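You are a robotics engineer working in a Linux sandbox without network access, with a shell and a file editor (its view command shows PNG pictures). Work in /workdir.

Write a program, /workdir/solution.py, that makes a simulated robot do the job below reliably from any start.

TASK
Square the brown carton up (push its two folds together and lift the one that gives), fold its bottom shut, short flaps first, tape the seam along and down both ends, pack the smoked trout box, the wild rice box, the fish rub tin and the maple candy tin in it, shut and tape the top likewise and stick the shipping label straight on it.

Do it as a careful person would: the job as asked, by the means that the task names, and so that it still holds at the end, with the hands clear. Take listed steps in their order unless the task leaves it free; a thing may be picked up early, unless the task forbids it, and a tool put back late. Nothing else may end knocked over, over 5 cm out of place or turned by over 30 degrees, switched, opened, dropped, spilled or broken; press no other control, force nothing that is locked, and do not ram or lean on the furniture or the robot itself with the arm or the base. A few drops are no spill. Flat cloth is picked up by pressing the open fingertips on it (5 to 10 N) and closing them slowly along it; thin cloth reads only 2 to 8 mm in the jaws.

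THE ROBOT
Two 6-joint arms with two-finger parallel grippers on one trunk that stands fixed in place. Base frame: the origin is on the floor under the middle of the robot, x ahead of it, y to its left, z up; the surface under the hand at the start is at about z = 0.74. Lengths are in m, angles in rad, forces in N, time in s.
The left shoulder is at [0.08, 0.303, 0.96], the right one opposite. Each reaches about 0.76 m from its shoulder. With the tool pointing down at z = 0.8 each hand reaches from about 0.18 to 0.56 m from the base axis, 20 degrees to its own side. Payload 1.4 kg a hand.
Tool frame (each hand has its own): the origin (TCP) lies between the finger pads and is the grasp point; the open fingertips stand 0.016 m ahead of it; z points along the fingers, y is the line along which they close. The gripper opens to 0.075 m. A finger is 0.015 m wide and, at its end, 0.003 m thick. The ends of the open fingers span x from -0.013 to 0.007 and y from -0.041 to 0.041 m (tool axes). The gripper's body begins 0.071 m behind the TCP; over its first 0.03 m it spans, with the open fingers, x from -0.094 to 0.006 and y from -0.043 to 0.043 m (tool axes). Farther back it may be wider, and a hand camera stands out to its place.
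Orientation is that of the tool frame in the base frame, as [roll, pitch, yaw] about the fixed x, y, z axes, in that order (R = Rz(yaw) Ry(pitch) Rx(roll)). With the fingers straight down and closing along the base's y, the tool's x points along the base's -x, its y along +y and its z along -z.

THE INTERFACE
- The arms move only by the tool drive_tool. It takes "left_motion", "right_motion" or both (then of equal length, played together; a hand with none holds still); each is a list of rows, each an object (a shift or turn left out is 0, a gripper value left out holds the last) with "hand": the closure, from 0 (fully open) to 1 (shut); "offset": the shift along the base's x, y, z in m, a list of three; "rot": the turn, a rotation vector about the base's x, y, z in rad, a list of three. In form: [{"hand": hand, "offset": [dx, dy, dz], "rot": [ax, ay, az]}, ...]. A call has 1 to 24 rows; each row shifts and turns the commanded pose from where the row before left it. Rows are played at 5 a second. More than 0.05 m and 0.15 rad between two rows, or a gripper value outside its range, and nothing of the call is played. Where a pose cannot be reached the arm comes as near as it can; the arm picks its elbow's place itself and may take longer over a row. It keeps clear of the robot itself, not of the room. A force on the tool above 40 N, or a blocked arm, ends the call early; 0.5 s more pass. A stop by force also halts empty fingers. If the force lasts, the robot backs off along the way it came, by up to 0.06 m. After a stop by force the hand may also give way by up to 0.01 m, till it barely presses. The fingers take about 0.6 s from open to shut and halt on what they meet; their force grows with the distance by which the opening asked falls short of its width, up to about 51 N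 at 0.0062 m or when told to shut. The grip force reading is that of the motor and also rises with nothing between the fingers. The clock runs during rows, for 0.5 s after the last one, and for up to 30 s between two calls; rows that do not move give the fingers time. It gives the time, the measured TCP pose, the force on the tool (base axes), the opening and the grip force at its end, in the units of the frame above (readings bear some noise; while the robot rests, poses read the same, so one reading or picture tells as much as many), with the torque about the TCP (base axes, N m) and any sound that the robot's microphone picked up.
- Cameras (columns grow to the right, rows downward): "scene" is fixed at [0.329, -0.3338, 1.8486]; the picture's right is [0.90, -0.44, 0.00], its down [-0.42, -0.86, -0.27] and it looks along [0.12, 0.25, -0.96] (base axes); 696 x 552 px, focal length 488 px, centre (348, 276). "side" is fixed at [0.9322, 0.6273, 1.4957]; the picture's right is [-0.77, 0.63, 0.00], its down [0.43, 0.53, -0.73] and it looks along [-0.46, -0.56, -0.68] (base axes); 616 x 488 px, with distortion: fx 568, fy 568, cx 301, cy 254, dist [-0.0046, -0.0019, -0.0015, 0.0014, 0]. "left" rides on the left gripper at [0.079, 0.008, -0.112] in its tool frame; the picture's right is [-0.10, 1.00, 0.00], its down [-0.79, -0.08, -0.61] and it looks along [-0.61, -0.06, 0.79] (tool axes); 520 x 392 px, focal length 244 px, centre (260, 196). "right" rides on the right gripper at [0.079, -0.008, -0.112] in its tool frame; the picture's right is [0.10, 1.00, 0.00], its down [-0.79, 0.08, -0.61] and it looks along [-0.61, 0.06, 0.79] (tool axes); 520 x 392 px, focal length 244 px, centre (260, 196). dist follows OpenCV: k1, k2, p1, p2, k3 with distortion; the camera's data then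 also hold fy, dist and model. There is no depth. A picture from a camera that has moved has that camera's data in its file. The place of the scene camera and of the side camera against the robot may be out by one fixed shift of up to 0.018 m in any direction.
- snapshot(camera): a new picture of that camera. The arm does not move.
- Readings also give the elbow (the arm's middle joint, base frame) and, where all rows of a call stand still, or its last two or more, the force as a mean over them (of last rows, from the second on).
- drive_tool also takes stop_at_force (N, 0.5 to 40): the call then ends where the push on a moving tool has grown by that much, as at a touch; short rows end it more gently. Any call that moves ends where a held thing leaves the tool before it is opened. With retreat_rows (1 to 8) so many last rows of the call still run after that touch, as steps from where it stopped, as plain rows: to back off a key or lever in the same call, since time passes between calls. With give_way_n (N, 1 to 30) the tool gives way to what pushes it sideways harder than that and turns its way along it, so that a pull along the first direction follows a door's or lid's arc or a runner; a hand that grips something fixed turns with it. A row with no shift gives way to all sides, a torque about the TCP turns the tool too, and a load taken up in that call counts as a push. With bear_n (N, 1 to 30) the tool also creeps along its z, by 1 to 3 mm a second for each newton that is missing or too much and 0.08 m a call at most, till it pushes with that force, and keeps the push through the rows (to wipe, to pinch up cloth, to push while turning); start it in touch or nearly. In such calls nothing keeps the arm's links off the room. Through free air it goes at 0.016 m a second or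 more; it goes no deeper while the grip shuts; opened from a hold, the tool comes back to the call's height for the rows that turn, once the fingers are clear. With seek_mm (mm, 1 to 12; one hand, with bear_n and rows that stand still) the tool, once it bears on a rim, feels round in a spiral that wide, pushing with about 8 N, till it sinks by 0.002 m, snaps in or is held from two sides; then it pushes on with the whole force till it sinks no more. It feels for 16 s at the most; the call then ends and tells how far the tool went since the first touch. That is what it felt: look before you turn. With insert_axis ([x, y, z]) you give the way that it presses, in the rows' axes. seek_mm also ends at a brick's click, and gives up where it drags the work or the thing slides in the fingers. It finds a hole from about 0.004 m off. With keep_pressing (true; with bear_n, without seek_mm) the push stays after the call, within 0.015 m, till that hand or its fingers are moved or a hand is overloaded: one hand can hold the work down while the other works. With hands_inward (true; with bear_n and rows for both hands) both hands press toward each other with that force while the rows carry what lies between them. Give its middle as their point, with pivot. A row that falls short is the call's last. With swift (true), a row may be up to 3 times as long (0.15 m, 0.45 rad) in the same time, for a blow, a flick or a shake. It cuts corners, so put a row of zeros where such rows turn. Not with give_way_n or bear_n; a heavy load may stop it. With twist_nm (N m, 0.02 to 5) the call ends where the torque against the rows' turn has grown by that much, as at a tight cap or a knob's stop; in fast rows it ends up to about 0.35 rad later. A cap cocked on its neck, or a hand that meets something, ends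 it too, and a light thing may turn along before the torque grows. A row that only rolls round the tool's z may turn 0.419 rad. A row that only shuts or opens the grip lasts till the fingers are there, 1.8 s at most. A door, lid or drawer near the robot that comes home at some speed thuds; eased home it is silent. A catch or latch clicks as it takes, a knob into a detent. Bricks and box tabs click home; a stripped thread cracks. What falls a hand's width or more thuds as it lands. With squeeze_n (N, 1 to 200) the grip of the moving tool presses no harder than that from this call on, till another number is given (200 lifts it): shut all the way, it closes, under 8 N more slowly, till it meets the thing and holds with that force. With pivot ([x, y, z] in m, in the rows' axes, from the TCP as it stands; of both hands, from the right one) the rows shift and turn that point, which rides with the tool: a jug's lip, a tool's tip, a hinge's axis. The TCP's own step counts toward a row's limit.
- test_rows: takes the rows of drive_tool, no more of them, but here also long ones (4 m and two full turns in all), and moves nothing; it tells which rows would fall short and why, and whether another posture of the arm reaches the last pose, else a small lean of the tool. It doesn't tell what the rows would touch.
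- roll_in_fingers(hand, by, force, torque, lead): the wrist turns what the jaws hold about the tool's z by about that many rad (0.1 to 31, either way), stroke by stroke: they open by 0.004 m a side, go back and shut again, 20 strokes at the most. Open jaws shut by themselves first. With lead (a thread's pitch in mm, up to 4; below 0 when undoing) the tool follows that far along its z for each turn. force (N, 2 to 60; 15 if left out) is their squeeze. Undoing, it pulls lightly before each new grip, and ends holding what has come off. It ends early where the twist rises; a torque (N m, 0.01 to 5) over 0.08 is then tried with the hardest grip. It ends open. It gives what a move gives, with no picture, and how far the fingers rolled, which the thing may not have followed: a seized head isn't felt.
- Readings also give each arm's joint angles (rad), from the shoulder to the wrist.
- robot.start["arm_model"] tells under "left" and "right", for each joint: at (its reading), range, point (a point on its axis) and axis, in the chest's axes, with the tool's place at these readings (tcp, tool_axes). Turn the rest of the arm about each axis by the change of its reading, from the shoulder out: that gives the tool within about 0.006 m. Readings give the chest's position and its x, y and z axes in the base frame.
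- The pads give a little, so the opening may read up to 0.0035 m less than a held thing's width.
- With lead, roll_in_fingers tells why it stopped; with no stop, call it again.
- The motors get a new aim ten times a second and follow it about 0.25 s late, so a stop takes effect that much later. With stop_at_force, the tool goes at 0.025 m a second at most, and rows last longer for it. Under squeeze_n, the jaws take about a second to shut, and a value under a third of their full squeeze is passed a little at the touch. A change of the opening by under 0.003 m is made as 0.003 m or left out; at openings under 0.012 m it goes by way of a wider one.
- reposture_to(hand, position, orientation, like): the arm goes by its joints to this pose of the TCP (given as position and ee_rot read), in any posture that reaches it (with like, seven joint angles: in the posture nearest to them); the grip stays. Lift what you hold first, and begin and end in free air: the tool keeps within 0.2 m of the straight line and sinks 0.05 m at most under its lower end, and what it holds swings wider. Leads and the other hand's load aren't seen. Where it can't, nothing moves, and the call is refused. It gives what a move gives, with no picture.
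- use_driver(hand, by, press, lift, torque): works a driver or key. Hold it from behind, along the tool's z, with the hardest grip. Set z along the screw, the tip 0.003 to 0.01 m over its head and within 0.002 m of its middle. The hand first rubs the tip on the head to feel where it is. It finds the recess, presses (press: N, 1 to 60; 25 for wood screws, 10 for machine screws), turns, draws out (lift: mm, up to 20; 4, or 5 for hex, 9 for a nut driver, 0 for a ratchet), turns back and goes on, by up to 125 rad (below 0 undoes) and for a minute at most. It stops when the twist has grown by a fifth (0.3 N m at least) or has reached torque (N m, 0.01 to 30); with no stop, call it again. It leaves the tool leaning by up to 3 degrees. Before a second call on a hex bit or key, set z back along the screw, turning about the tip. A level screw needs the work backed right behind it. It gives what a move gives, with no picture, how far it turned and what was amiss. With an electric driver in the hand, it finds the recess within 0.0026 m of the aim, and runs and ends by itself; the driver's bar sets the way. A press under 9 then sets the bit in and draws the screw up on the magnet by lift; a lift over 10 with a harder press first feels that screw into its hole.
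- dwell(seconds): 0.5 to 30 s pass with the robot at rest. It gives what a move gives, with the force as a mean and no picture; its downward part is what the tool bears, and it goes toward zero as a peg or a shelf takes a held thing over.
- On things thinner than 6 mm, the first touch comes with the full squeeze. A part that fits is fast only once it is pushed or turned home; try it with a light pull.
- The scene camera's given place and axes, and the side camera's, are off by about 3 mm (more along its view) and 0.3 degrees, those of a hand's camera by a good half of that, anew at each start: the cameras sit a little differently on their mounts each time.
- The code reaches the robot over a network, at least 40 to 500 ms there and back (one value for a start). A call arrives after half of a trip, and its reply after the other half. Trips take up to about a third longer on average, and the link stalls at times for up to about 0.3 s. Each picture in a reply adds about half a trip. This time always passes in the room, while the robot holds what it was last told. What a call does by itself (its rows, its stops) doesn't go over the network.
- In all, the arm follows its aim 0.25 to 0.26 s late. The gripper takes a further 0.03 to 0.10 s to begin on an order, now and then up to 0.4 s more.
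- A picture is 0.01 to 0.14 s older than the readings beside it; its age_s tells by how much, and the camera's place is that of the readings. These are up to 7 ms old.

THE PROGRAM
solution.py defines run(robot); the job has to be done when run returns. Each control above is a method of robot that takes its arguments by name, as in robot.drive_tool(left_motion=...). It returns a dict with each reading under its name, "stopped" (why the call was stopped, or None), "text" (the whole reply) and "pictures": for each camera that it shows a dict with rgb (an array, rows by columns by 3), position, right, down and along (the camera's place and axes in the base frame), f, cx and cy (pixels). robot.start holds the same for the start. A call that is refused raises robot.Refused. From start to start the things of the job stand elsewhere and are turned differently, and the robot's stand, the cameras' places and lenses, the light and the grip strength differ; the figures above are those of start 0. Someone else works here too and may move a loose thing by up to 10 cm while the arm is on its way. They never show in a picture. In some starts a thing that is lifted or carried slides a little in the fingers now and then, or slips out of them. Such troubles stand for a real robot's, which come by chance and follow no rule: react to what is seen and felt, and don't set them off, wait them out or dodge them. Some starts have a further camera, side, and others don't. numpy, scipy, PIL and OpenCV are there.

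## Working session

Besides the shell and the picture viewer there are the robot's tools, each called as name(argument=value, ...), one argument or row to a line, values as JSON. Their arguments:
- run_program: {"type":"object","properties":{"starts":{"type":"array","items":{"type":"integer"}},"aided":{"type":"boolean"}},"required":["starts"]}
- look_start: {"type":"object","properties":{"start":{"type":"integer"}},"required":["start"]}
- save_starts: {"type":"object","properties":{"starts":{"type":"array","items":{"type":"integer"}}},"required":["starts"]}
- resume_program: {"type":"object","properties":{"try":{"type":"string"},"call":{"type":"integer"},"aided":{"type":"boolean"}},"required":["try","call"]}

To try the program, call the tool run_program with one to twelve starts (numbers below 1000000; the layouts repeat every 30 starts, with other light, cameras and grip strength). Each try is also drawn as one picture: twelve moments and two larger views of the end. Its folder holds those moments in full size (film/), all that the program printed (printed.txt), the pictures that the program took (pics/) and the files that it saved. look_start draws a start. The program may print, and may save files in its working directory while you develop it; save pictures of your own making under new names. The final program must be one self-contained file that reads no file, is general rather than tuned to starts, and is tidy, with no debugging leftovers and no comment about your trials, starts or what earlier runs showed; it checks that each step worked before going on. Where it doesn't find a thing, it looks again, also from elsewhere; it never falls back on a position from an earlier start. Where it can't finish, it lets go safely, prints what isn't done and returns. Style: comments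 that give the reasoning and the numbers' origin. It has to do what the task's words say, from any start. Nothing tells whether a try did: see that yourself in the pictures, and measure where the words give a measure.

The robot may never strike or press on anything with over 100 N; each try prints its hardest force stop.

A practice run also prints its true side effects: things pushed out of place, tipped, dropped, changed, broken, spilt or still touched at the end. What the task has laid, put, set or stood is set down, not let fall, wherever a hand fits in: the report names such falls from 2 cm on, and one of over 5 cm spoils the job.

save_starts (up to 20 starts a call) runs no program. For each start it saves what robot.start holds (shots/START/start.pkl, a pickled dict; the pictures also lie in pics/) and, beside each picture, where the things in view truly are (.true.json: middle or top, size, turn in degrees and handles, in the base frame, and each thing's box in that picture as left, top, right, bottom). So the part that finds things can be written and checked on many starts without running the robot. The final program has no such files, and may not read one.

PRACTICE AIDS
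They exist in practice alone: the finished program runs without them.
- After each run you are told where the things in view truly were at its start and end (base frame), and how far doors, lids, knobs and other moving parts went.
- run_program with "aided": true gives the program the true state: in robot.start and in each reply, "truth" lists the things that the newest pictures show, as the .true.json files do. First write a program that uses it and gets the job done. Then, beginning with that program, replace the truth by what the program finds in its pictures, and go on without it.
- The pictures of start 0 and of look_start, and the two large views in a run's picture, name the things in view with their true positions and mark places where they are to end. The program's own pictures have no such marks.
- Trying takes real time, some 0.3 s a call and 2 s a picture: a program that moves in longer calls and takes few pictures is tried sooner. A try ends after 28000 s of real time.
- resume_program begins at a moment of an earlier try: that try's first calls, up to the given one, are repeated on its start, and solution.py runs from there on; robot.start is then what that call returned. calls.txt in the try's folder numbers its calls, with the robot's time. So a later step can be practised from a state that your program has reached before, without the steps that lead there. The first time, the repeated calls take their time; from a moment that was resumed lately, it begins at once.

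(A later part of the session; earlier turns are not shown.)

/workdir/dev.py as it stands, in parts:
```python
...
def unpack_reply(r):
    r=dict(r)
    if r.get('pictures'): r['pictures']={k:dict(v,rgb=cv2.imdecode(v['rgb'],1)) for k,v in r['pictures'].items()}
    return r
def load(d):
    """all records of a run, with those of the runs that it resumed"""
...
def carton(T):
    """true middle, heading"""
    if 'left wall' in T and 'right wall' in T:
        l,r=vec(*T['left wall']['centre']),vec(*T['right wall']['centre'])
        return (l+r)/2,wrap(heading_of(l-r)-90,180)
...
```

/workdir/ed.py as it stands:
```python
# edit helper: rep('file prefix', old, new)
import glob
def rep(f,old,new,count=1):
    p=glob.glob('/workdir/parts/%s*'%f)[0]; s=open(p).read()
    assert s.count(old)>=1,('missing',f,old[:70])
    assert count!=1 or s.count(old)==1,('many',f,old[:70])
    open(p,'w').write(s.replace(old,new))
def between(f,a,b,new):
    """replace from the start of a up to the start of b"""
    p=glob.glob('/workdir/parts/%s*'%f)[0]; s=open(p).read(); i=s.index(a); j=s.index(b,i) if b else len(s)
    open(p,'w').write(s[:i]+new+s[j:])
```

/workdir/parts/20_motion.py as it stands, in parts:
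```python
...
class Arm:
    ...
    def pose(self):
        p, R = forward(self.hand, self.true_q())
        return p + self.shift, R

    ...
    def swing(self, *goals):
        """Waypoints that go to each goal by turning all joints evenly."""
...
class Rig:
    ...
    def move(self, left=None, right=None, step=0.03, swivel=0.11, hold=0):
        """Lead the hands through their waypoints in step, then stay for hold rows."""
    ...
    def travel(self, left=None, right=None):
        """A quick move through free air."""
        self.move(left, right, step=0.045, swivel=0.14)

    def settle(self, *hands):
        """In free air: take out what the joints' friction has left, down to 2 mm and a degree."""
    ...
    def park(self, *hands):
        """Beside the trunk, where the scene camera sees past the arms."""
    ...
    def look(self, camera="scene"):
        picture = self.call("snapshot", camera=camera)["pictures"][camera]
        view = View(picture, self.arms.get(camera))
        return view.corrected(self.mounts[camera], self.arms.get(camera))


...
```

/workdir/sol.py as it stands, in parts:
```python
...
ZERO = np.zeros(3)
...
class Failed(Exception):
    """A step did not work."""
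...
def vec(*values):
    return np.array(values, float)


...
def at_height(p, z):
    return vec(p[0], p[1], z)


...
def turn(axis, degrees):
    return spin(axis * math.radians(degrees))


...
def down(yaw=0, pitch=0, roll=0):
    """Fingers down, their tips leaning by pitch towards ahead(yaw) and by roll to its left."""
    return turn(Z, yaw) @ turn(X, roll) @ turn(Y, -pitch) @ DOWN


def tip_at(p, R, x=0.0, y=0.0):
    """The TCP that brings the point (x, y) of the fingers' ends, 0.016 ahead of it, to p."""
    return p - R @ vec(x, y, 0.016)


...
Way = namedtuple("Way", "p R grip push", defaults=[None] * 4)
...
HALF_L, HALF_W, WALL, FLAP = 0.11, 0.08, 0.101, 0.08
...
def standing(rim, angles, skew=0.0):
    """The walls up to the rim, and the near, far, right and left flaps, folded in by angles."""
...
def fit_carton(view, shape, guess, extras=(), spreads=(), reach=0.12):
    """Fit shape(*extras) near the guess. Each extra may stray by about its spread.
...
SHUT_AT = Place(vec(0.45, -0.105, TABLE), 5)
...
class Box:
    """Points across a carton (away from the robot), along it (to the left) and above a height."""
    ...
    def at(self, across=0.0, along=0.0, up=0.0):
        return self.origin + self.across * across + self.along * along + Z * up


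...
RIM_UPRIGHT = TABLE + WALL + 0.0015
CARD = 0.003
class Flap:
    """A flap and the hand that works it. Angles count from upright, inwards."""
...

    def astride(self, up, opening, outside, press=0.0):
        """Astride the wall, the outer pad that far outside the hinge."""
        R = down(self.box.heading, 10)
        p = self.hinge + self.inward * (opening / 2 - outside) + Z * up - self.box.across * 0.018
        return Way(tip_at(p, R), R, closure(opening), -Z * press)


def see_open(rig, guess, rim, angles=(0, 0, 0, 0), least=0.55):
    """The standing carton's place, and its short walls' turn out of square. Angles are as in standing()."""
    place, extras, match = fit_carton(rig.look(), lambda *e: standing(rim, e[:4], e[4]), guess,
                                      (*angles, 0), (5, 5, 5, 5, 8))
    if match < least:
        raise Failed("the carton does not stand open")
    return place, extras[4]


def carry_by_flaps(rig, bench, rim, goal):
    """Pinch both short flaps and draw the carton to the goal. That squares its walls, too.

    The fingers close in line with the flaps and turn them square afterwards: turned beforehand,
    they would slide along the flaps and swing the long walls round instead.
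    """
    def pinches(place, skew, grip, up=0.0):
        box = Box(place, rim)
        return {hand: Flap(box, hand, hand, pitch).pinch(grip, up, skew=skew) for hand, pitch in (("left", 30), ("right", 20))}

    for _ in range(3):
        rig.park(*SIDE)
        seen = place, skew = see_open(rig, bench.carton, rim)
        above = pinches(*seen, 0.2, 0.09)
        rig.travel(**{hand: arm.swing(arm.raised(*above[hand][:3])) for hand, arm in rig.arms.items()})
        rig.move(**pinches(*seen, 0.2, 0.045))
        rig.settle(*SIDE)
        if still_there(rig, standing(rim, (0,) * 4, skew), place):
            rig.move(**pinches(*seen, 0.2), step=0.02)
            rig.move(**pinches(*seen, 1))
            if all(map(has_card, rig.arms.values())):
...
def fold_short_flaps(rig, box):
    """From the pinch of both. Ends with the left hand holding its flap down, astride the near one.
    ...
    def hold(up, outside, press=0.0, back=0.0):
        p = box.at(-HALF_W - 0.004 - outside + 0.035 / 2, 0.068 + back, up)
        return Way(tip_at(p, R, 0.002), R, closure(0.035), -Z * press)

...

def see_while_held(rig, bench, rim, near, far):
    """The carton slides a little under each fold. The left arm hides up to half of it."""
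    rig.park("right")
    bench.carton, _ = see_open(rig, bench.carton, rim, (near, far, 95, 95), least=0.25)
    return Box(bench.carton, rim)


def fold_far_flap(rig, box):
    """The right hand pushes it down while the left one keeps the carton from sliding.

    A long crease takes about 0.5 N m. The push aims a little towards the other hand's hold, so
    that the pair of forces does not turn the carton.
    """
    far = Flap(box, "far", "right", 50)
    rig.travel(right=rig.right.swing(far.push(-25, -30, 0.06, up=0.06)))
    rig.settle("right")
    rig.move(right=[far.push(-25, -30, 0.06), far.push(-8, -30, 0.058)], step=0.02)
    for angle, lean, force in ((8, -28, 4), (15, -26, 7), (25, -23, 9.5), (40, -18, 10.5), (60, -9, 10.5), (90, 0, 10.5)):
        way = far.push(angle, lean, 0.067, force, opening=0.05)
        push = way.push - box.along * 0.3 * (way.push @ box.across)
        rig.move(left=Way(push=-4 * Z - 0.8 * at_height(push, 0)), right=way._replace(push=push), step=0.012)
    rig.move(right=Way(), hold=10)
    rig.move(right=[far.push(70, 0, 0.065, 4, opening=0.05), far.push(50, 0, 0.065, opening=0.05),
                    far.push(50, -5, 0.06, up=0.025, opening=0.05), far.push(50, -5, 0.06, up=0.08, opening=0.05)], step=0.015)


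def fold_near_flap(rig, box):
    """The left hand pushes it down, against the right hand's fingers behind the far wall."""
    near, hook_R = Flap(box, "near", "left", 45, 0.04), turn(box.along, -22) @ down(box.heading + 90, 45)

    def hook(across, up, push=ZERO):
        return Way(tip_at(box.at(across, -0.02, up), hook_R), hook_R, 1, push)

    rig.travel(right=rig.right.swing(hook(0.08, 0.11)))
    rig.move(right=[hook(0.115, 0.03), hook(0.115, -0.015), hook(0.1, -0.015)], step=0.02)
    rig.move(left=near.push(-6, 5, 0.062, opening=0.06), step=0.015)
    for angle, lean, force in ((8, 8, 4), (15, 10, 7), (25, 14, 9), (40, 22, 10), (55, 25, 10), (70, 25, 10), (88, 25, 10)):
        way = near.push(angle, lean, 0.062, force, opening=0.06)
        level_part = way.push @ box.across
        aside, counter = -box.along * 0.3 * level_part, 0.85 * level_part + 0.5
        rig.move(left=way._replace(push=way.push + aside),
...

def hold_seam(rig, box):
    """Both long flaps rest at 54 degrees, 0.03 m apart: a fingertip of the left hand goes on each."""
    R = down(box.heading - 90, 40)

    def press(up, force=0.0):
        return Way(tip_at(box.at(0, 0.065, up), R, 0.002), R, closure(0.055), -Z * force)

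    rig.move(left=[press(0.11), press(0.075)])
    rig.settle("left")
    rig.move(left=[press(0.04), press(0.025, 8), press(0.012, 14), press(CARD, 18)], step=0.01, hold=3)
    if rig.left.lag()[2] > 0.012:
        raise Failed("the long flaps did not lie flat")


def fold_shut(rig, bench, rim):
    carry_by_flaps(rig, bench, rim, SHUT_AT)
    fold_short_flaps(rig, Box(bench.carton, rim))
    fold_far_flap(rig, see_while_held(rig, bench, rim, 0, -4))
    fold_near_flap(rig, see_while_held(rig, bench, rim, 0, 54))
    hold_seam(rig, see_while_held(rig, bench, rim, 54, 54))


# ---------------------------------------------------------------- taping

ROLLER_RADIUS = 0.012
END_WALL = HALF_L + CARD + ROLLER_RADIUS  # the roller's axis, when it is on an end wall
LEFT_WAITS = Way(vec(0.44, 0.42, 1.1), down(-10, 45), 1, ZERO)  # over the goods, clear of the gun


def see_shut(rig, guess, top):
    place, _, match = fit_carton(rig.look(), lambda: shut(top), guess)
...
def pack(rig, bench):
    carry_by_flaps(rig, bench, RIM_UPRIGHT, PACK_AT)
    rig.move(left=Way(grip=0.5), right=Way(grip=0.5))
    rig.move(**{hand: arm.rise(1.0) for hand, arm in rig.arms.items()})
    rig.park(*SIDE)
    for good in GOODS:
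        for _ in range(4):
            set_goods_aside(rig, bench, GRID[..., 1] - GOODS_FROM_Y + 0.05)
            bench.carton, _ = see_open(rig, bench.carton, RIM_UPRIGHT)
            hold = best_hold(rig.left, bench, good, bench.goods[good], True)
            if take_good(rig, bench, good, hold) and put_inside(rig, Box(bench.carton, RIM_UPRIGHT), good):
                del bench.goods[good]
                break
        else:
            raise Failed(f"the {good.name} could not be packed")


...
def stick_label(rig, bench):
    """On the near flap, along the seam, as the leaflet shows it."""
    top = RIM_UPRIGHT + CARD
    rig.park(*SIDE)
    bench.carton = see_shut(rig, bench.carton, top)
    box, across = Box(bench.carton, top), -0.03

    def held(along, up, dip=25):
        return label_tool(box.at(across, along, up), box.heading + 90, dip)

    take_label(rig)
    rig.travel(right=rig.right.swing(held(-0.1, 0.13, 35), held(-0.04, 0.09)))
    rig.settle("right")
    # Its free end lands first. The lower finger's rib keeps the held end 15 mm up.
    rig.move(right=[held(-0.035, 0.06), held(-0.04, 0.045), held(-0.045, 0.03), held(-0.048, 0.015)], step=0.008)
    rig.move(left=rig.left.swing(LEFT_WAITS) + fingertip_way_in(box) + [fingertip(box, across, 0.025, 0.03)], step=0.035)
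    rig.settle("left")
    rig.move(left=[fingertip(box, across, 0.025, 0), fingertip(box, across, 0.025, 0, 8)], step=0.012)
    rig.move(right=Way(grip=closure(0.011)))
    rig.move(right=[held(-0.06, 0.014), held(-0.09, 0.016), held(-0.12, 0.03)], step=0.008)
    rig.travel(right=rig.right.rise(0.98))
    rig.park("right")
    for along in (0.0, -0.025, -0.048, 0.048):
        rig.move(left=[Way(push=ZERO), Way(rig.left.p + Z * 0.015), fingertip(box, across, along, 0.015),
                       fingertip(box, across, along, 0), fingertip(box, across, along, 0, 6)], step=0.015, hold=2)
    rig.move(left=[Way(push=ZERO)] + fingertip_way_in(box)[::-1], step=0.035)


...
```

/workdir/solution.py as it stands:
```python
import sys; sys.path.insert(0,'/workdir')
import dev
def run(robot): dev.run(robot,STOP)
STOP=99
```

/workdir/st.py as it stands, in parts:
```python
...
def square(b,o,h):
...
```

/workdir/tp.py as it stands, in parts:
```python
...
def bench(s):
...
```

```bash
cd /workdir && for s in 23 8; do echo "-- $s"; ./py fm.py near 088_$s | awk '!seen[$3$4$6]++' ; done; ./st 088_8 6 30 | cut -c1-140 | grep -v '\*'
```

```text
-- 23
194 plan 8 4.0 true 9 est 10 r61 r 62 off 1 Fn 3.6 Fr -0.5 M 0.22
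195 plan 15 7.0 true 14 est 15 r61 r 62 off -0 Fn 7.3 Fr -1.2 M 0.45
196 plan 25 9.0 true 31 est 28 r61 r 62 off -3 Fn 8.6 Fr -0.1 M 0.53
197 plan 40 10.0 true 55 est 47 r59 r 61 off -8 Fn 7.4 Fr 1.3 M 0.47
198 plan 55 10.0 true 72 est 61 r56 r 59 off -10 Fn 7.4 Fr 1.2 M 0.45
199 plan 70 10.0 true 90 est 77 r55 r 60 off -14 Fn 8.4 Fr 1.5 M 0.52
200 plan 88 10.0 true 90 est 77 r60 r 59 off -14 Fn 12.2 Fr 2.7 M 0.76
202 plan 88 10.0 true 51 est 22 r131 r 114 off -66 Fn -0.1 Fr -0.2 M -0.03
415 plan 8 4.0 true 4 est 2 r60 r 60 off -2 Fn 5.1 Fr -1.2 M 0.30
416 plan 15 7.0 true 7 est 8 r59 r 60 off 0 Fn 8.6 Fr -2.7 M 0.51
417 plan 25 9.0 true 14 est 16 r58 r 59 off 1 Fn 11.7 Fr -4.3 M 0.69
418 plan 40 10.0 true 44 est 41 r58 r 59 off -4 Fn 10.2 Fr -0.3 M 0.61
419 plan 55 10.0 true 64 est 57 r58 r 59 off -8 Fn 9.0 Fr 0.4 M 0.53
420 plan 70 10.0 true 81 est 71 r57 r 58 off -11 Fn 9.5 Fr 0.9 M 0.56
423 plan 88 10.0 true 50 est 23 r130 r 115 off -62 Fn -0.2 Fr -0.3 M -0.04
-- 8
221 plan 8 4.0 true 8 est 11 r62 r 62 off 3 Fn 3.8 Fr -0.4 M 0.24
222 plan 15 7.0 true 14 est 17 r62 r 63 off 2 Fn 7.4 Fr -1.1 M 0.46
223 plan 25 9.0 true 27 est 27 r63 r 64 off -1 Fn 9.7 Fr -0.8 M 0.62
224 plan 40 10.0 true 52 est 47 r62 r 64 off -6 Fn 7.5 Fr 1.1 M 0.49
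225 plan 55 10.0 true 69 est 61 r60 r 63 off -8 Fn 7.6 Fr 0.9 M 0.49
226 plan 70 10.0 true 86 est 75 r58 r 62 off -12 Fn 8.3 Fr 1.2 M 0.53
227 plan 88 10.0 true 90 est 78 r61 r 61 off -13 Fn 11.4 Fr 2.7 M 0.73
229 plan 88 10.0 true 51 est 21 r131 r 112 off -67 Fn 0.5 Fr 0.0 M 0.06
445 plan 8 4.0 true 6 est 8 r58 r 58 off -2 Fn 3.6 Fr 0.4 M 0.21
446 plan 15 7.0 true 12 est 12 r58 r 58 off -2 Fn 7.3 Fr -0.8 M 0.42
447 plan 25 9.0 true 24 est 23 r58 r 58 off -4 Fn 10.0 Fr -1.2 M 0.58
448 plan 40 10.0 true 49 est 44 r58 r 57 off -8 Fn 7.8 Fr 1.1 M 0.46
449 plan 55 10.0 true 68 est 60 r56 r 55 off -9 Fn 7.3 Fr 1.3 M 0.41
450 plan 70 10.0 true 87 est 76 r55 r 54 off -12 Fn 7.6 Fr 1.5 M 0.43
292 over:1746 L[-2,-3,0 r1] R[-1,1,-1 r1 w54.7] 
293 = fit_carton (457,-110 h-0.2 () 0.963) T 
295 over:1749 L[-2,0,1 r0 w45.3] R[1,0,1 r1] c 460,-110,871 h-1.3 w92 B[90 94 90 90] 
296 over:1750 L[-2,0,1 r1 w45.3] R[-2,-1,-1 r1] 
299 = still_there True 
300 over:1757 L[1,0,0 r1 w45.5] R[1,0,-1 r0] c 459,-110,871 h-2.0 w92 B[90 94 90 90] 
301 over:1758 L[-1,0,-10 r2 w45.3] R[0,1,-1 r0] c 454,-110,904 h-2.8 t92 w92 B[90 94 90 90] 
302 over:1761 L[-4,0,-11 r3 w45.3] R[0,1,-2 r0] c 449,-95,901 h-1.0 t137 w92 B[90 94 90 90] 
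303 over:1761 L[-4,-1,-7 r2 w45.3] R[1,0,-2 r0] c 442,-80,896 h1.8 t177 w92 B[90 93 90 90] 
304 over:1761 L[-1,-1,-3 r1 w45.3] R[0,0,-2 r0] c 430,-64,891 h3.8 t134 w92 B[90 92 90 90] 
305 over:1761 L[-1,-1,-2 r1 w45.3] R[-1,0,-3 r1] c 412,-50,890 h5.4 w92 
306 over:1763 L[-3,-1,-2 r1 w45.3] R[0,0,1 r0] c 412,-50,810 h6.2 t89 w92 
307 over:1764 L[-2,-1,4 r1 w45.5] R[0,0,1 r1] c 412,-50,796 h5.7 w92 
308 over:1765 L[-2,0,-3 r1 w45.3] R[1,-1,1 r0] c 411,-50,792 h6.2 w92 
309 over:1766 L[-2,2,-2 r0 w45.3] R[1,-2,-3 r0] 
== 7 pack the goods (call 309, 590 s)
311 flaps:1490 L[-2,0,0 r0 w45.3] R[-1,1,-3 r1] 
312 = fit_carton (409,-50 h6.2 (0.156 -1.88 -0.469 -1.56 -2.5) 0.955) T 
313 flaps:1493 L[-1,0,-1 r1 w60.5] R[4,1,0 r0 w60.0] c 411,-50,792 h6.2 w92 
314 flaps:1494 L[1,-2,2 r1 w60.5] R[1,1,-2 r0 w60.0] 
317 = still_there True 
318 flaps:1497 L[2,3,2 r1 w60.5] R[2,0,2 r0 w60.0] 
319 flaps:1498 L[2,3,1 r1 w2.5] R[2,0,2 r1 w2.5] c 411,-50,792 h6.1 w92 
320 flaps:1501 L[0,-1,-1 r1 w2.5] R[3,-6,-1 r1 w2.5] c 401,15,793 h1.0 w92 
```

```bash
cd /workdir && ./py - <<'E'
from ed import *
between('75','def see_open(','def carry_by_flaps','''def see_open(rig, guess, rim, angles=(0, 0, 0, 0), least=0.55):
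    """The standing carton's place, its short walls' turn out of square, and its flaps' angles."""
    place, extras, match = fit_carton(rig.look(), lambda *e: standing(rim, e[:4], e[4]), guess,
                                      (*angles, 0), (5, 5, 5, 5, 8))
    if match < least:
        raise Failed("the carton does not stand open")
    return place, extras[4], extras[:4]


''')
rep('75','seen = place, skew = see_open(rig, bench.carton, rim)','seen = place, skew = see_open(rig, bench.carton, rim)[:2]')
rep('85','bench.carton, _ = see_open(rig, bench.carton, RIM_UPRIGHT)','bench.carton = see_open(rig, bench.carton, RIM_UPRIGHT)[0]')
rep('75','''    def astride(self''','''    def angle_at(self, arm):
        """The flap's angle, as the outer finger that pushes it shows it."""
        p, R = arm.pose()
        pad = p + R @ vec(0, -np.sign(R[:, 1] @ self.inward) * arm.opening / 2, 0.016) - self.hinge
        return math.degrees(math.atan2(pad @ self.inward + CARD, pad[2]))

    def astride(self''')
between('75','def see_while_held(','def hold_seam','''def see_while_held(rig, bench, rim, near, far):
    """The carton slides a little under each fold. The left arm hides up to half of it."""
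    rig.park("right")
    bench.carton, _, angles = see_open(rig, bench.carton, rim, (near, far, 95, 95), least=0.25)
    return Box(bench.carton, rim), angles


# Angles, the hand's leans, and forces. A long crease yields at 0.42 N m, from 35 degrees on.
# The near flap needs more at first, while it rubs over the left short one.
FAR_FOLD = ((0, 8, 15, 25, 35, 60, 75, 90), (-30, -28, -26, -23, -20, -9, -4, 0), (0, 3.5, 5, 6.3, 7.3, 7.3, 7.3, 9))
NEAR_FOLD = ((0, 8, 15, 25, 40, 55, 75, 90), (5, 8, 10, 14, 22, 25, 25, 25), (0, 4, 7, 9, 9, 8, 8, 10))


def press_over(rig, flap, arm, fold, opening, angle, both_hands):
    """Push a long flap flat, always 15 degrees ahead of where the finger shows it to be.

    With a fixed plan the soft arm would run the finger off the flap's edge where the crease is
    weak, and slide it down to the hinge where it is strong. both_hands adds the counter-hold.
    """
    extra = 0.0
    for _ in range(13):
        goal = max(angle + 15, 8) if angle < 65 else 90
        lean, force = (np.interp(goal, fold[0], column) for column in fold[1:])
        rig.move(**both_hands(flap.push(goal, lean, 0.062, force + extra, opening=opening)), step=0.012)
        if goal == 90:
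            rig.move(**{arm.hand: Way()}, hold=10)  # a crease takes 2 s to keep its angle
            return
        angle = flap.angle_at(arm)
        extra = np.clip(extra + np.clip((goal - angle) / 8, -1, 1), -1.5, 3.5)


def fold_far_flap(rig, box, angle):
    """The right hand pushes it down while the left one keeps the carton from sliding.

    The push aims a little towards the other hand's hold, so that the pair of forces does not
    turn the carton.
    """
    far = Flap(box, "far", "right", 50)
    lean = np.interp(angle, *FAR_FOLD[:2])

    def both_hands(way):
        push = way.push - box.along * 0.3 * (way.push @ box.across)
        return {"left": Way(push=-4 * Z - 0.8 * at_height(push, 0)), "right": way._replace(push=push)}

    rig.travel(right=rig.right.swing(far.push(angle - 21, lean, 0.06, up=0.06)))
    rig.settle("right")
    rig.move(right=[far.push(angle - 21, lean, 0.06), far.push(angle - 4, lean, 0.062)], step=0.02)
    press_over(rig, far, rig.right, FAR_FOLD, 0.05, angle - 4, both_hands)
    rig.move(left=Way(push=-4 * Z),
             right=[far.push(70, 0, 0.062, 4, opening=0.05), far.push(50, 0, 0.062, opening=0.05),
                    far.push(50, -5, 0.06, up=0.025, opening=0.05), far.push(50, -5, 0.06, up=0.08, opening=0.05)],
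             step=0.015)


def fold_near_flap(rig, box, angle):
    """The left hand pushes it down, against the right hand's fingers behind the far wall."""
    near, hook_R = Flap(box, "near", "left", 45, 0.04), turn(box.along, -22) @ down(box.heading + 90, 45)
    lean = np.interp(angle, *NEAR_FOLD[:2])

    def pad(angle, lean, force=0.0, up=0.0):
        return near.push(angle, lean, 0.062, force, up, opening=0.06)

    def hook(across, up, push=ZERO):
        return Way(tip_at(box.at(across, -0.02, up), hook_R), hook_R, 1, push)

    def both_hands(way):
        level_part = way.push @ box.across
        aside, counter = -box.along * 0.3 * level_part, 0.85 * level_part + 0.5
        return {"left": way._replace(push=way.push + aside),
                "right": hook(0.1, -0.015, -counter * (box.across + 0.7 * Z) - 0.3 * aside)}

    rig.travel(right=rig.right.swing(hook(0.08, 0.11)))
    rig.move(right=[hook(0.115, 0.03), hook(0.115, -0.015), hook(0.1, -0.015)], step=0.02)
    if rig.left.p[2] > box.origin[2] + FLAP:  # no longer astride the flap
        rig.move(left=[pad(angle - 20, lean, up=0.07), pad(angle - 20, lean)], step=0.02)
    rig.move(left=pad(angle - 6, lean), step=0.015)
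    press_over(rig, near, rig.left, NEAR_FOLD, 0.06, angle - 6, both_hands)
    rig.move(left=[pad(70, 25, 4), pad(50, 20), pad(50, 20, up=0.03), pad(50, 10, up=0.08)],
             right=[hook(0.1, -0.015), hook(0.1, -0.015), hook(0.115, 0), hook(0.09, 0.1)], step=0.015)


''')
between('75','def fold_shut(',None,'''def fold_shut(rig, bench, rim):
    carry_by_flaps(rig, bench, rim, SHUT_AT)
    fold_short_flaps(rig, Box(bench.carton, rim))
    box, _ = see_while_held(rig, bench, rim, 0, -4)
    # A long flap that was pressed flat rests at 54 degrees.
    for fold, which, angle, folded in ((fold_far_flap, 1, -4, (0, 54)), (fold_near_flap, 0, 0, (54, 54))):
        for _ in range(3):
            fold(rig, box, angle)
            box, angles = see_while_held(rig, bench, rim, *folded)
            angle = angles[which]
            if angle > 42:
                break
        else:
            raise Failed("a long flap could not be folded")
    hold_seam(rig, box)
''')
E
./mk; for s in 2 19 21 23 10 8; do grep -E "= fit_carton \(.*\(.* .* .* .* .*\)" runs/088_start$s/log.txt | grep -E " (9[0-9]|10[0-9])(\.[0-9])? " | sed 's/= fit_carton//' | cut -c1-120; done;  ./st 088_8 10 30 | cut -c1-150 | grep -v '\*'
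```

```text
192   (452,-105 h5.6 (4.53 -6.97 94.5 95.3 -0.75) 0.871) T c 458,-103,871 h5.9 t90 w89 B[96 95 2 -3]
206   (452,-132 h-10.9 (0.469 55.6 93.9 94.8 -2) 0.91) T c 458,-130,871 h-10.6 t90 w88 B[106 95 -1 26]
221   (446,-135 h-18.1 (56.5 54.3 93.8 94.5 2) 0.812) T c 450,-132,871 h-18.3 t90 w92 B[88 95 51 35] T[0 - 2 -]
163   (448,-104 h3.3 (5.31 -22.3 94.8 93.9 2) 0.859) T c 452,-104,871 h4.4 t90 w91 B[104 94 3 -3]
178   (453,-126 h-7.6 (-1.25 54.3 93.6 95.6 -1) 0.922) T c 453,-126,871 h-6.7 t90 w88 B[107 94 -1 26]
193   (440,-124 h-13.9 (56.2 54 95 95 1) 0.908) T c 441,-124,871 h-13.4 t90 w91 B[87 94 50 35] T[0 - 2 -]
187   (452,-108 h6.1 (3.12 -5.72 98.1 110 0.25) 0.794) T c 455,-112,871 h6.1 t90 w89 B[116 90 1 -3]
202   (462,-109 h3.9 (-2.5 46 98.4 106 0) 0.784) T  B[113 91 -2 44]
218   (461,-111 h-3.2 (53.5 58.1 97.3 95 5.75) 0.665) T  B[89 90 51 50]
412   (456,-101 h6.5 (3.12 -1.19 95 95 -2.5) 0.729) T  T[100 95 -1 4]
427   (458,-106 h5.9 (-0.625 49.6 95 95 -2.5) 0.754) T c 460,-108,792 h5.9 t90 w92 T[107 95 33 -1]
443   (458,-107 h-1.2 (54 47.9 95 95 -2) 0.622) T c 460,-110,792 h-1.5 t90 w92 T[88 95 40 50]
175   (452,-108 h5.8 (0.625 -3.06 98.6 106 0.5) 0.874) T c 452,-109,871 h5.4 t90 w90 B[111 95 2 -2]
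189   (440,-115 h-2.5 (-0.156 53.2 97.3 102 4.5) 0.872) T c 439,-116,871 h-2.1 t90 w92 B[111 95 1 51]
205   (436,-115 h-4.8 (49.6 57.4 98 93.8 3.25) 0.787) T c 438,-116,871 h-5.4 t-1 w92 B[89 95 51 51]
394   (450,-103 h6.1 (3.44 -2.28 95 95 -2) 0.773) T  T[99 94 -1 4]
410   (455,-117 h-2.9 (-2.19 51.8 95 95 -2) 0.791) T  T[100 94 26 -1]
426   (454,-120 h-10.4 (53.2 42.3 95 95 -1.25) 0.697) T  T[88 94 36 50]
201   (458,-110 h5.8 (4.06 -4.94 95 102 -1.25) 0.868) T c 460,-108,871 h5.9 t90 w89 B[109 94 2 -2]
216   (446,-117 h-2.1 (1.88 52.6 95 103 2.25) 0.864) T c 446,-116,871 h-1.8 t90 w92 B[110 94 0 52]
231   (443,-116 h-5.3 (55.7 53.7 95 95 2.25) 0.611) T c 444,-116,871 h-5.4 t90 w92 B[89 94 51 52]
417   (452,-107 h7.6 (3.91 -4.31 95 95 -2.5) 0.765) T  T[101 95 -1 3]
431   (456,-121 h-1.9 (-0.469 55.9 95 95 -1.5) 0.762) T  T[104 95 27 -1]
446   (454,-122 h-7.4 (55.6 53.8 95 95 -2.25) 0.565) T  T[88 95 37 50]
202   (451,-104 h4.1 (3.91 -27.3 95.8 95.6 1) 0.799) T c 453,-106,871 h5.6 t90 w90 B[103 95 2 -3]
216   (459,-106 h4.1 (-0.156 50.6 94.8 97.2 0) 0.869) T c 461,-108,871 h4.1 t90 w90 B[104 95 -1 42]
232   (456,-107 h-1.6 (55.9 55.2 95.8 95 3.5) 0.772) T c 458,-109,871 h-1.3 t90 w92 B[89 95 51 51]
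424   (450,-104 h6.5 (4.84 -2.28 95 95 -2) 0.789) T  T[96 95 0 4]
440   (448,-106 h5.0 (3.91 52.6 95 95 -2) 0.77) T  T[96 95 51 4]
456   (447,-106 h4.2 (57.4 53.4 95 95 -2) 0.715) T c 448,-108,792 h3.8 t90 w92 T[89 95 51 51]
510 label:1849 L[-2,-1,-1 r1] R[1,-2,-1 r1 w54.7] Lb 325,-566,815 y-110 t0 
511 = fit_carton (447,-106 h3.1 () 0.956) T 
512 = spot_label 323,-567 h-19.9 T 325,-566,815 y-110 t0
513 label:1832 R[1,-2,1 r0 w39.8] Lb 325,-566,815 y-110 t0 
515 = spot_label 329,-567 h-19.9 right T 325,-566,815 y-110 t0
516 label:1836 R[1,0,-1 r0 w39.8] 
517 label:1839 R[3,-3,5 r1 w0.2] Lb 328,-570,827 y-110 t0 
518 label:1840 R[1,-1,-1 r0 w0.2] Lb 283,-551,919 y-110 t50 
520 label:1857 R[3,0,0 r1 w0.2] c 448,-108,792 h3.8 w92 Lb 419,-118,909 y3 t38 
523 label:1860 R[-1,-1,3 r0 w0.2] Lb 415,-116,858 y3 t11 
525 label:1861 L[-1,-1,1 r0] c 448,-108,792 h3.8 w92 Lb 414,-116,857 y3 t11 
528 label:1863 L[-1,-2,7 r1] 
529 label:1864 R[-1,-2,1 r0 w11.3] c 448,-108,792 h3.8 w92 Lb 415,-117,854 y2 t9 
530 label:1865 R[0,-2,2 r0 w11.3] c 448,-108,792 h3.8 w92 Lb 415,-118,846 y2 t5 
531 label:1866 R[1,-2,-2 r0 w11.3] Lb 415,-118,846 y2 t5 
532 label:1867 R[-1,-1,-2 r1 w11.3] Lb 415,-118,846 y2 t4 
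533 label:1869 L[-1,0,6 r0] Lb 415,-119,845 y2 t0 
534 label:1869 L[0,-1,6 r0] 
535 label:1869 L[-1,0,7 r0] 
536 label:1869 L[-1,0,5 r1] 
537 label:1871 L[-2,0,1 r0] Lb 415,-119,845 y2 t0 
== 11 put the tape gun back (call 537, 1024 s)
538 back:1877 L[-3,-1,0 r1] G 471,-359,769 y-80 t0 
```

```bash
cd /workdir && ./py - <<'E'
import dev,cv2,numpy as np
r=dev.load('runs/088_start8')
ims=[dev.unpack_reply(r[n][2])['pictures'] for n in sorted(r) if r[n][0]=='snapshot' and n<45]
out=[]
for i,p in enumerate(ims):
    for k,v in p.items():
        if k!='scene' and i in(8,9,17,18): out.append(cv2.resize(v['rgb'][...,::-1],None,fx=1.5,fy=1.5,interpolation=cv2.INTER_CUBIC))
cv2.imwrite('v/m.png',np.vstack([np.hstack(out[:2]),np.hstack(out[2:4])]))
E
```

```text
(no output)
```

View /workdir/v/m.png

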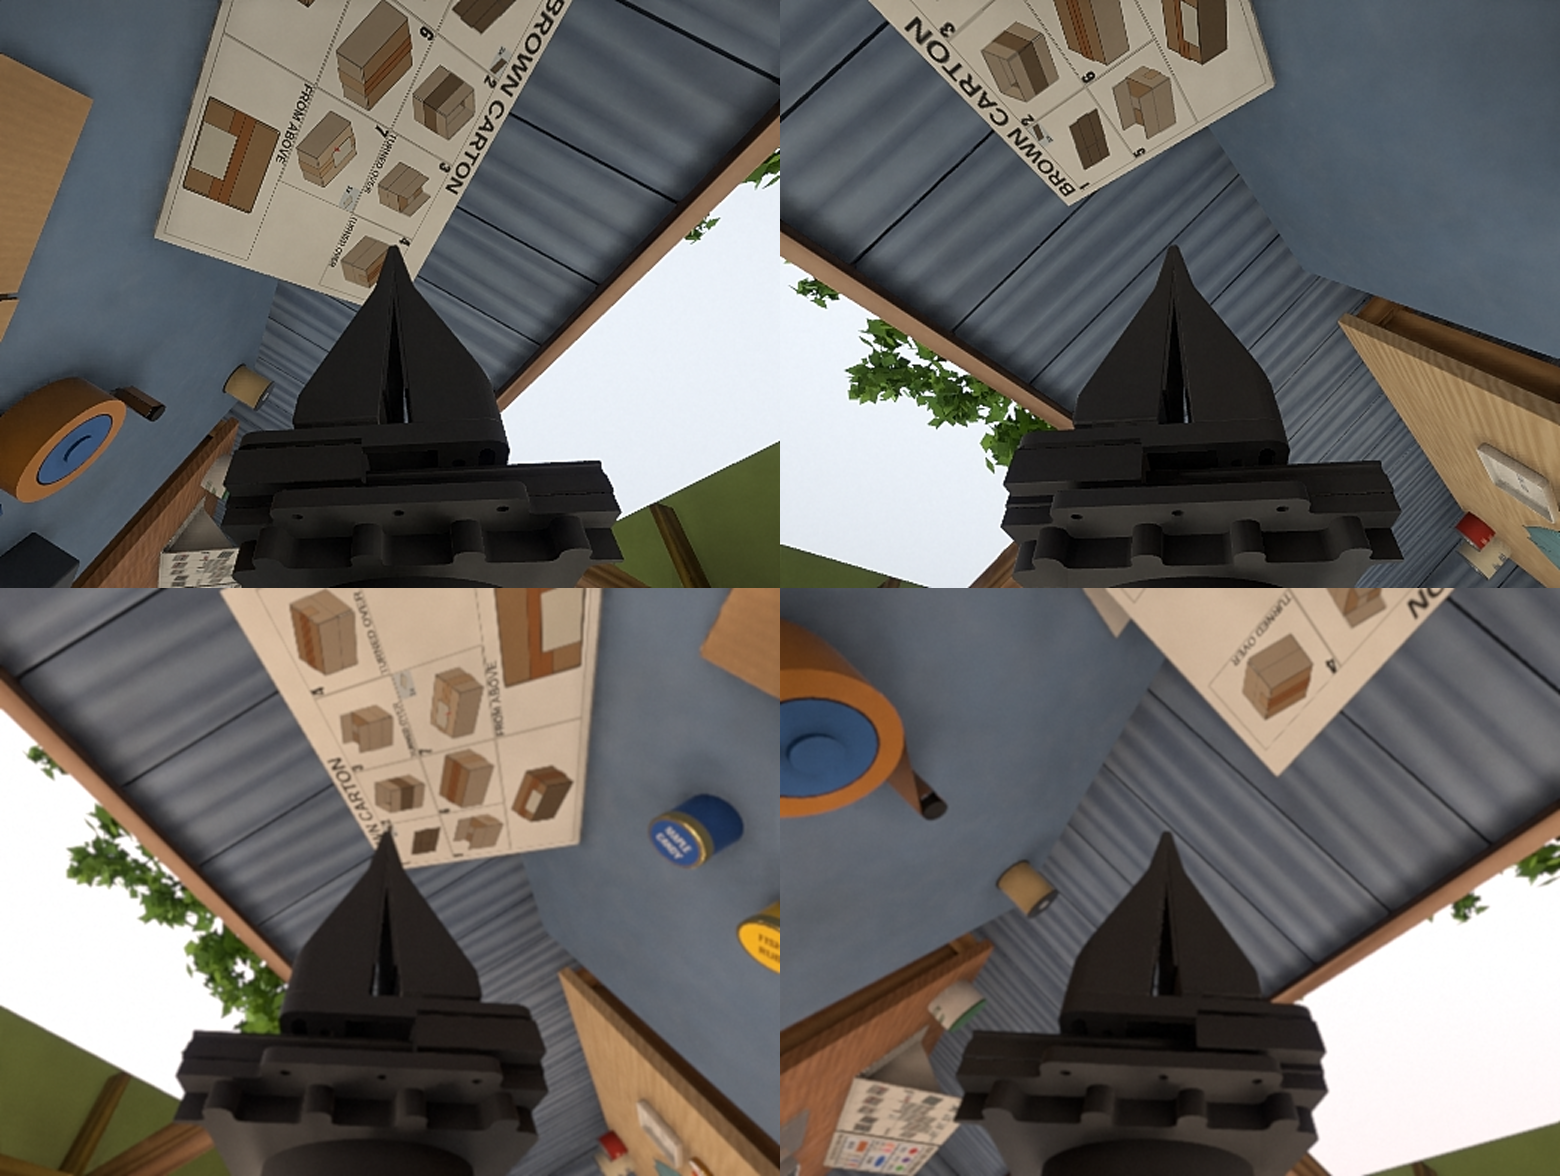

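```bash
cd /workdir && ./py - <<'E'
import cv2,numpy as np
im=cv2.imread('v/m.png')
# carton corners in the FROM ABOVE panel: top-left, top-right, bottom-right, bottom-left (as the leaflet reads)
src=np.float32([(280,130),(250,213),(182,187),(208,96)])
H=cv2.getPerspectiveTransform(src,np.float32([(60,60),(60+226*3,60),(60+226*3,60+166*3),(60,60+166*3)]))
cv2.imwrite('v/m2.png',cv2.warpPerspective(im,H,(800,620),flags=cv2.INTER_CUBIC))
E
```

```text
(no output)
```

View /workdir/v/m2.png

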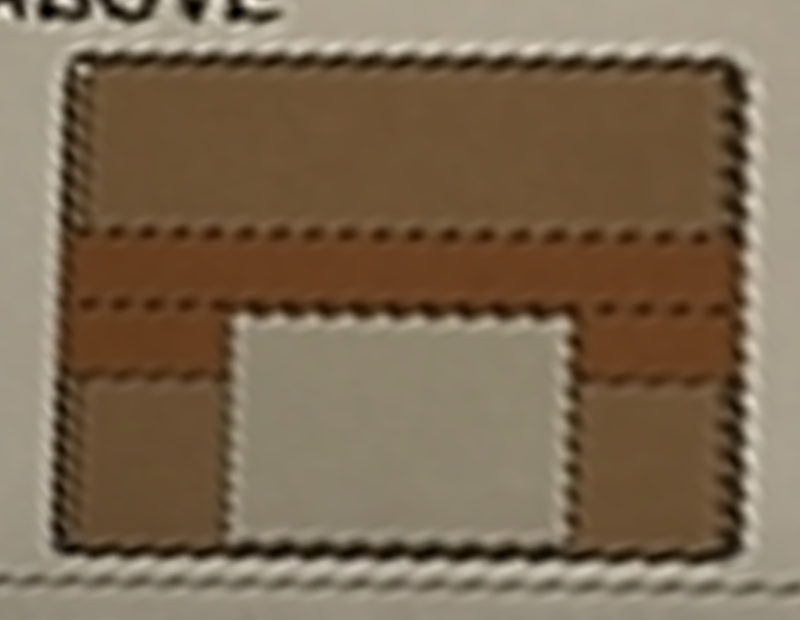

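```bash
cd /workdir && ./py - <<'E'
from ed import *
between('75','def see_open(','def carry_by_flaps','''def see_open(rig, guess, rim, angles=(0, 0, 0, 0), least=0.55):
    """The standing carton's place, and its short walls' turn out of square. Angles are as in standing()."""
    place, extras, match = fit_carton(rig.look(), lambda *e: standing(rim, e[:4], e[4]), guess,
                                      (*angles, 0), (5, 5, 5, 5, 8))
    if match < least:
        raise Failed("the carton does not stand open")
    return place, extras[4]


''')
rep('75','see_open(rig, bench.carton, rim)[:2]','see_open(rig, bench.carton, rim)')
rep('85','bench.carton = see_open(rig, bench.carton, RIM_UPRIGHT)[0]','bench.carton, _ = see_open(rig, bench.carton, RIM_UPRIGHT)')
between('75','    def angle_at(','    def astride(self','''    def under(self, arm):
        """The flap's angle as the outer finger on it shows it, and that finger's distance from the hinge."""
        p, R = arm.pose()
        pad = p + R @ vec(0, -np.sign(R[:, 1] @ self.inward) * arm.opening / 2, 0.016) - self.hinge
        inward = pad @ self.inward + CARD
        return math.degrees(math.atan2(inward, pad[2])), math.hypot(inward, pad[2])

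''')
between('75','def see_while_held(','def hold_seam','''def see_while_held(rig, bench, rim, near, far):
    """The carton slides a little under each fold. The left arm hides up to half of it."""
    rig.park("right")
    bench.carton, _ = see_open(rig, bench.carton, rim, (near, far, 95, 95), least=0.25)
    return Box(bench.carton, rim)


class LongFlap(Flap):
    """A long crease yields at 0.42 N m, from 35 degrees on. Pressed flat, it rests at 54."""

    REST = 54
    ANGLES = (0, 8, 15, 25, 40, 60, 75, 90)

    def __init__(self, box, name):
        if name == "far":
            super().__init__(box, name, "right", 50)
            self.hand, self.opening = "right", 0.05
            self.leans, self.forces = (-30, -28, -26, -23, -18, -9, -4, 0), (0, 3.5, 5, 6.3, 7.3, 7.3, 7.3, 9)
        else:  # it needs more at first, while it rubs over the left short flap
            super().__init__(box, name, "left", 45, 0.04)
            self.hand, self.opening = "left", 0.06
            self.leans, self.forces = (5, 8, 10, 14, 22, 25, 25, 25), (0, 4, 7, 9, 9, 8, 8, 10)

    def pad(self, angle, force=0.0, up=0.0):
        return self.push(angle, np.interp(angle, self.ANGLES, self.leans), 0.062, force, up, self.opening)

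    def press_over(self, rig, rest, with_counter):
        """Push it flat from the angle at which it rests, and return the angle at which it then rests.

        The push keeps 15 degrees ahead of the flap. With a fixed plan the soft arm would run the
        finger off the edge where the crease is weak, and down to the hinge where it is strong.
        """
        arm, angle, extra = rig.arms[self.hand], rest - 7, 0.0
        for _ in range(13):
            goal = max(angle + 15, 8) if angle < 65 else 90
            rig.move(**with_counter(self.pad(goal, np.interp(goal, self.ANGLES, self.forces) + extra)), step=0.012)
            angle, radius = self.under(arm)
            if radius > FLAP + 0.002 or angle > min(goal + 22, 100):  # the finger is off the flap
                break
            if goal == 90 and angle > 68:
                rig.move(**{self.hand: Way()}, hold=10)  # a crease takes 2 s to keep its angle
                for way in (self.pad(70, 4), self.pad(50), self.pad(50, up=0.03)):
                    rig.move(**with_counter(way), step=0.015)
                return self.REST
            rest = max(rest, 0.4 * angle)
            extra = np.clip(extra + np.clip((goal - angle) / 8, -1, 1), -1.5, 3.5)
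        rig.move(**with_counter(Way(arm.pose()[0], push=ZERO)))
        return rest


def fold_far_flap(rig, box, rest):
    """The right hand pushes it down while the left one keeps the carton from sliding.

    The push aims a little towards the other hand's hold, so that the pair of forces does not
    turn the carton.
    """
    far = LongFlap(box, "far")

    def with_counter(way):
        push = way.push - box.along * 0.3 * (way.push @ box.across)
        return {"left": Way(push=-4 * Z - 0.8 * at_height(push, 0)), "right": way._replace(push=push)}

    rig.travel(right=rig.right.swing(far.pad(rest - 21, up=0.06)))
    rig.settle("right")
    rig.move(right=[far.pad(rest - 21), far.pad(rest - 4)], step=0.02)
    rest = far.press_over(rig, rest, with_counter)
    rig.move(right=Way(at_height(rig.right.p, box.origin[2] + 0.135)), step=0.02)
    return rest


def fold_near_flap(rig, box, rest):
    """The left hand pushes it down, against the right hand's fingers behind the far wall."""
    near, hook_R = LongFlap(box, "near"), turn(box.along, -22) @ down(box.heading + 90, 45)

    def hook(across, up, push=ZERO):
        return Way(tip_at(box.at(across, -0.02, up), hook_R), hook_R, 1, push)

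    def with_counter(way):
        level_part = way.push @ box.across
        aside, counter = -box.along * 0.3 * level_part, 0.85 * level_part + 0.5
        return {"left": way._replace(push=way.push + aside),
                "right": hook(0.1, -0.015, -counter * (box.across + 0.7 * Z) - 0.3 * aside)}

    rig.travel(right=rig.right.swing(hook(0.08, 0.11)))
    rig.move(right=[hook(0.115, 0.03), hook(0.115, -0.015), hook(0.1, -0.015)], step=0.02)
    if rig.left.p[2] > box.origin[2] + FLAP:  # no longer astride the flap
        rig.move(left=[near.pad(rest - 20, up=0.07), near.pad(rest - 20)], step=0.02)
    rig.move(left=near.pad(rest - 6), step=0.015)
    rest = near.press_over(rig, rest, with_counter)
    rig.move(left=Way(at_height(rig.left.p, box.origin[2] + 0.135)), right=[hook(0.115, 0), hook(0.09, 0.1)], step=0.02)
    return rest


''')
between('75','def fold_shut(',None,'''def fold_shut(rig, bench, rim):
    carry_by_flaps(rig, bench, rim, SHUT_AT)
    fold_short_flaps(rig, Box(bench.carton, rim))
    near, far = 0, -4
    for _ in range(6):
        box = see_while_held(rig, bench, rim, near, far)
        if far != LongFlap.REST:
            far = fold_far_flap(rig, box, far)
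        elif near != LongFlap.REST:
            near = fold_near_flap(rig, box, near)
        else:
            return hold_seam(rig, box)
    raise Failed("a long flap could not be folded")
''')
rep('88','box, across = Box(bench.carton, top), -0.03','''box, across = Box(bench.carton, top), -0.034''')
E
./mk; ./py dry.py 12 2 8 2>&1| tail -5; ./st 088_8 7 70 | cut -c1-190 | grep -v '\*' | grep -E "inside|take_good" | sed 's/ y-\?[0-9]* t/ t/g' | head -50
```

```text
last: 1055 s
stick_label:1914 ik -0.06 (2, 'r', 4) gap 0.616 2
334 inside:1783 L[-2,0,-2 r0 w51.5] c 402,16,792 h0.8 w92 | 392,18,960 t2 | 430,429,758 t0 | 501,340,759 t0 | 301,4
336 inside:1788 L[1,0,1 r1 w51.5] c 402,16,792 h0.8 w92 | 392,16,845 t14 | 430,429,758 t0 | 501,340,759 t0 | 301,46
337 inside:1790 L[-1,0,2 r1 w51.5] c 402,16,792 h0.8 w92 | 392,17,780 t14 | 430,429,758 t0 | 501,340,759 t0 | 301,4
338 inside:1791 L[-2,0,1 r1 w51.5] c 402,16,792 h0.8 w92 | 390,17,779 t14 | 430,429,758 t0 | 501,340,759 t0 | 301,4
339 inside:1791 L[-3,-1,2 r1 w64.6] c 402,16,792 h0.8 w92 | 386,17,758 t0 | 430,429,758 t0 | 501,340,759 t0 | 301,46
340 inside:1792 L[-1,1,-4 r1 w64.6] 
353 inside:1783 L[-3,1,-2 r1 w49.5] c 402,16,792 h0.8 w92 | 386,17,758 t0 | 389,16,957 t4 | 501,340,759 t0 | 301,46
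355 inside:1788 L[0,-2,1 r0 w49.5] c 402,16,792 h0.8 w92 | 386,17,758 t0 | 394,15,849 t3 | 501,340,759 t0 | 301,460
358 inside:1790 L[2,-2,2 r1 w49.5] c 402,16,792 h0.8 w92 | 386,17,758 t0 | 395,14,795 t4 | 501,340,759 t0 | 301,460
359 inside:1791 L[1,-2,0 r1 w49.5] c 402,16,792 h0.8 w92 | 387,17,758 t0 | 395,15,793 t4 | 501,340,759 t0 | 301,460
360 inside:1791 L[1,-2,0 r1 w63.5] c 402,16,792 h0.8 w92 | 386,17,758 t0 | 394,15,790 t0 | 501,340,759 t0 | 301,460
361 inside:1792 L[0,2,-4 r1 w63.5] 
373 inside:1783 L[-1,1,-1 r0 w51.5] | 386,17,758 t0 | 394,15,790 t0 | 359,81,955 t5 | 301,460,759 t0 
374 inside:1788 L[0,0,0 r0 w51.5] | 386,17,758 t0 | 394,15,790 t0 | 360,83,846 t10 | 301,460,759 t0 
375 inside:1790 L[-1,0,2 r0 w51.5] | 386,17,758 t0 | 394,15,790 t0 | 360,83,780 t10 | 301,460,759 t0 
376 inside:1791 L[-1,0,2 r0 w51.5] 
377 inside:1791 L[2,0,2 r1 w65.3] | 383,16,758 t0 | 390,14,790 t0 | 358,83,767 t0 | 301,460,759 t0 
378 inside:1792 L[-2,1,-2 r1 w65.5] | 382,16,758 t0 | 389,14,790 t0 | 357,84,767 t0 | 301,460,759 t0 
```

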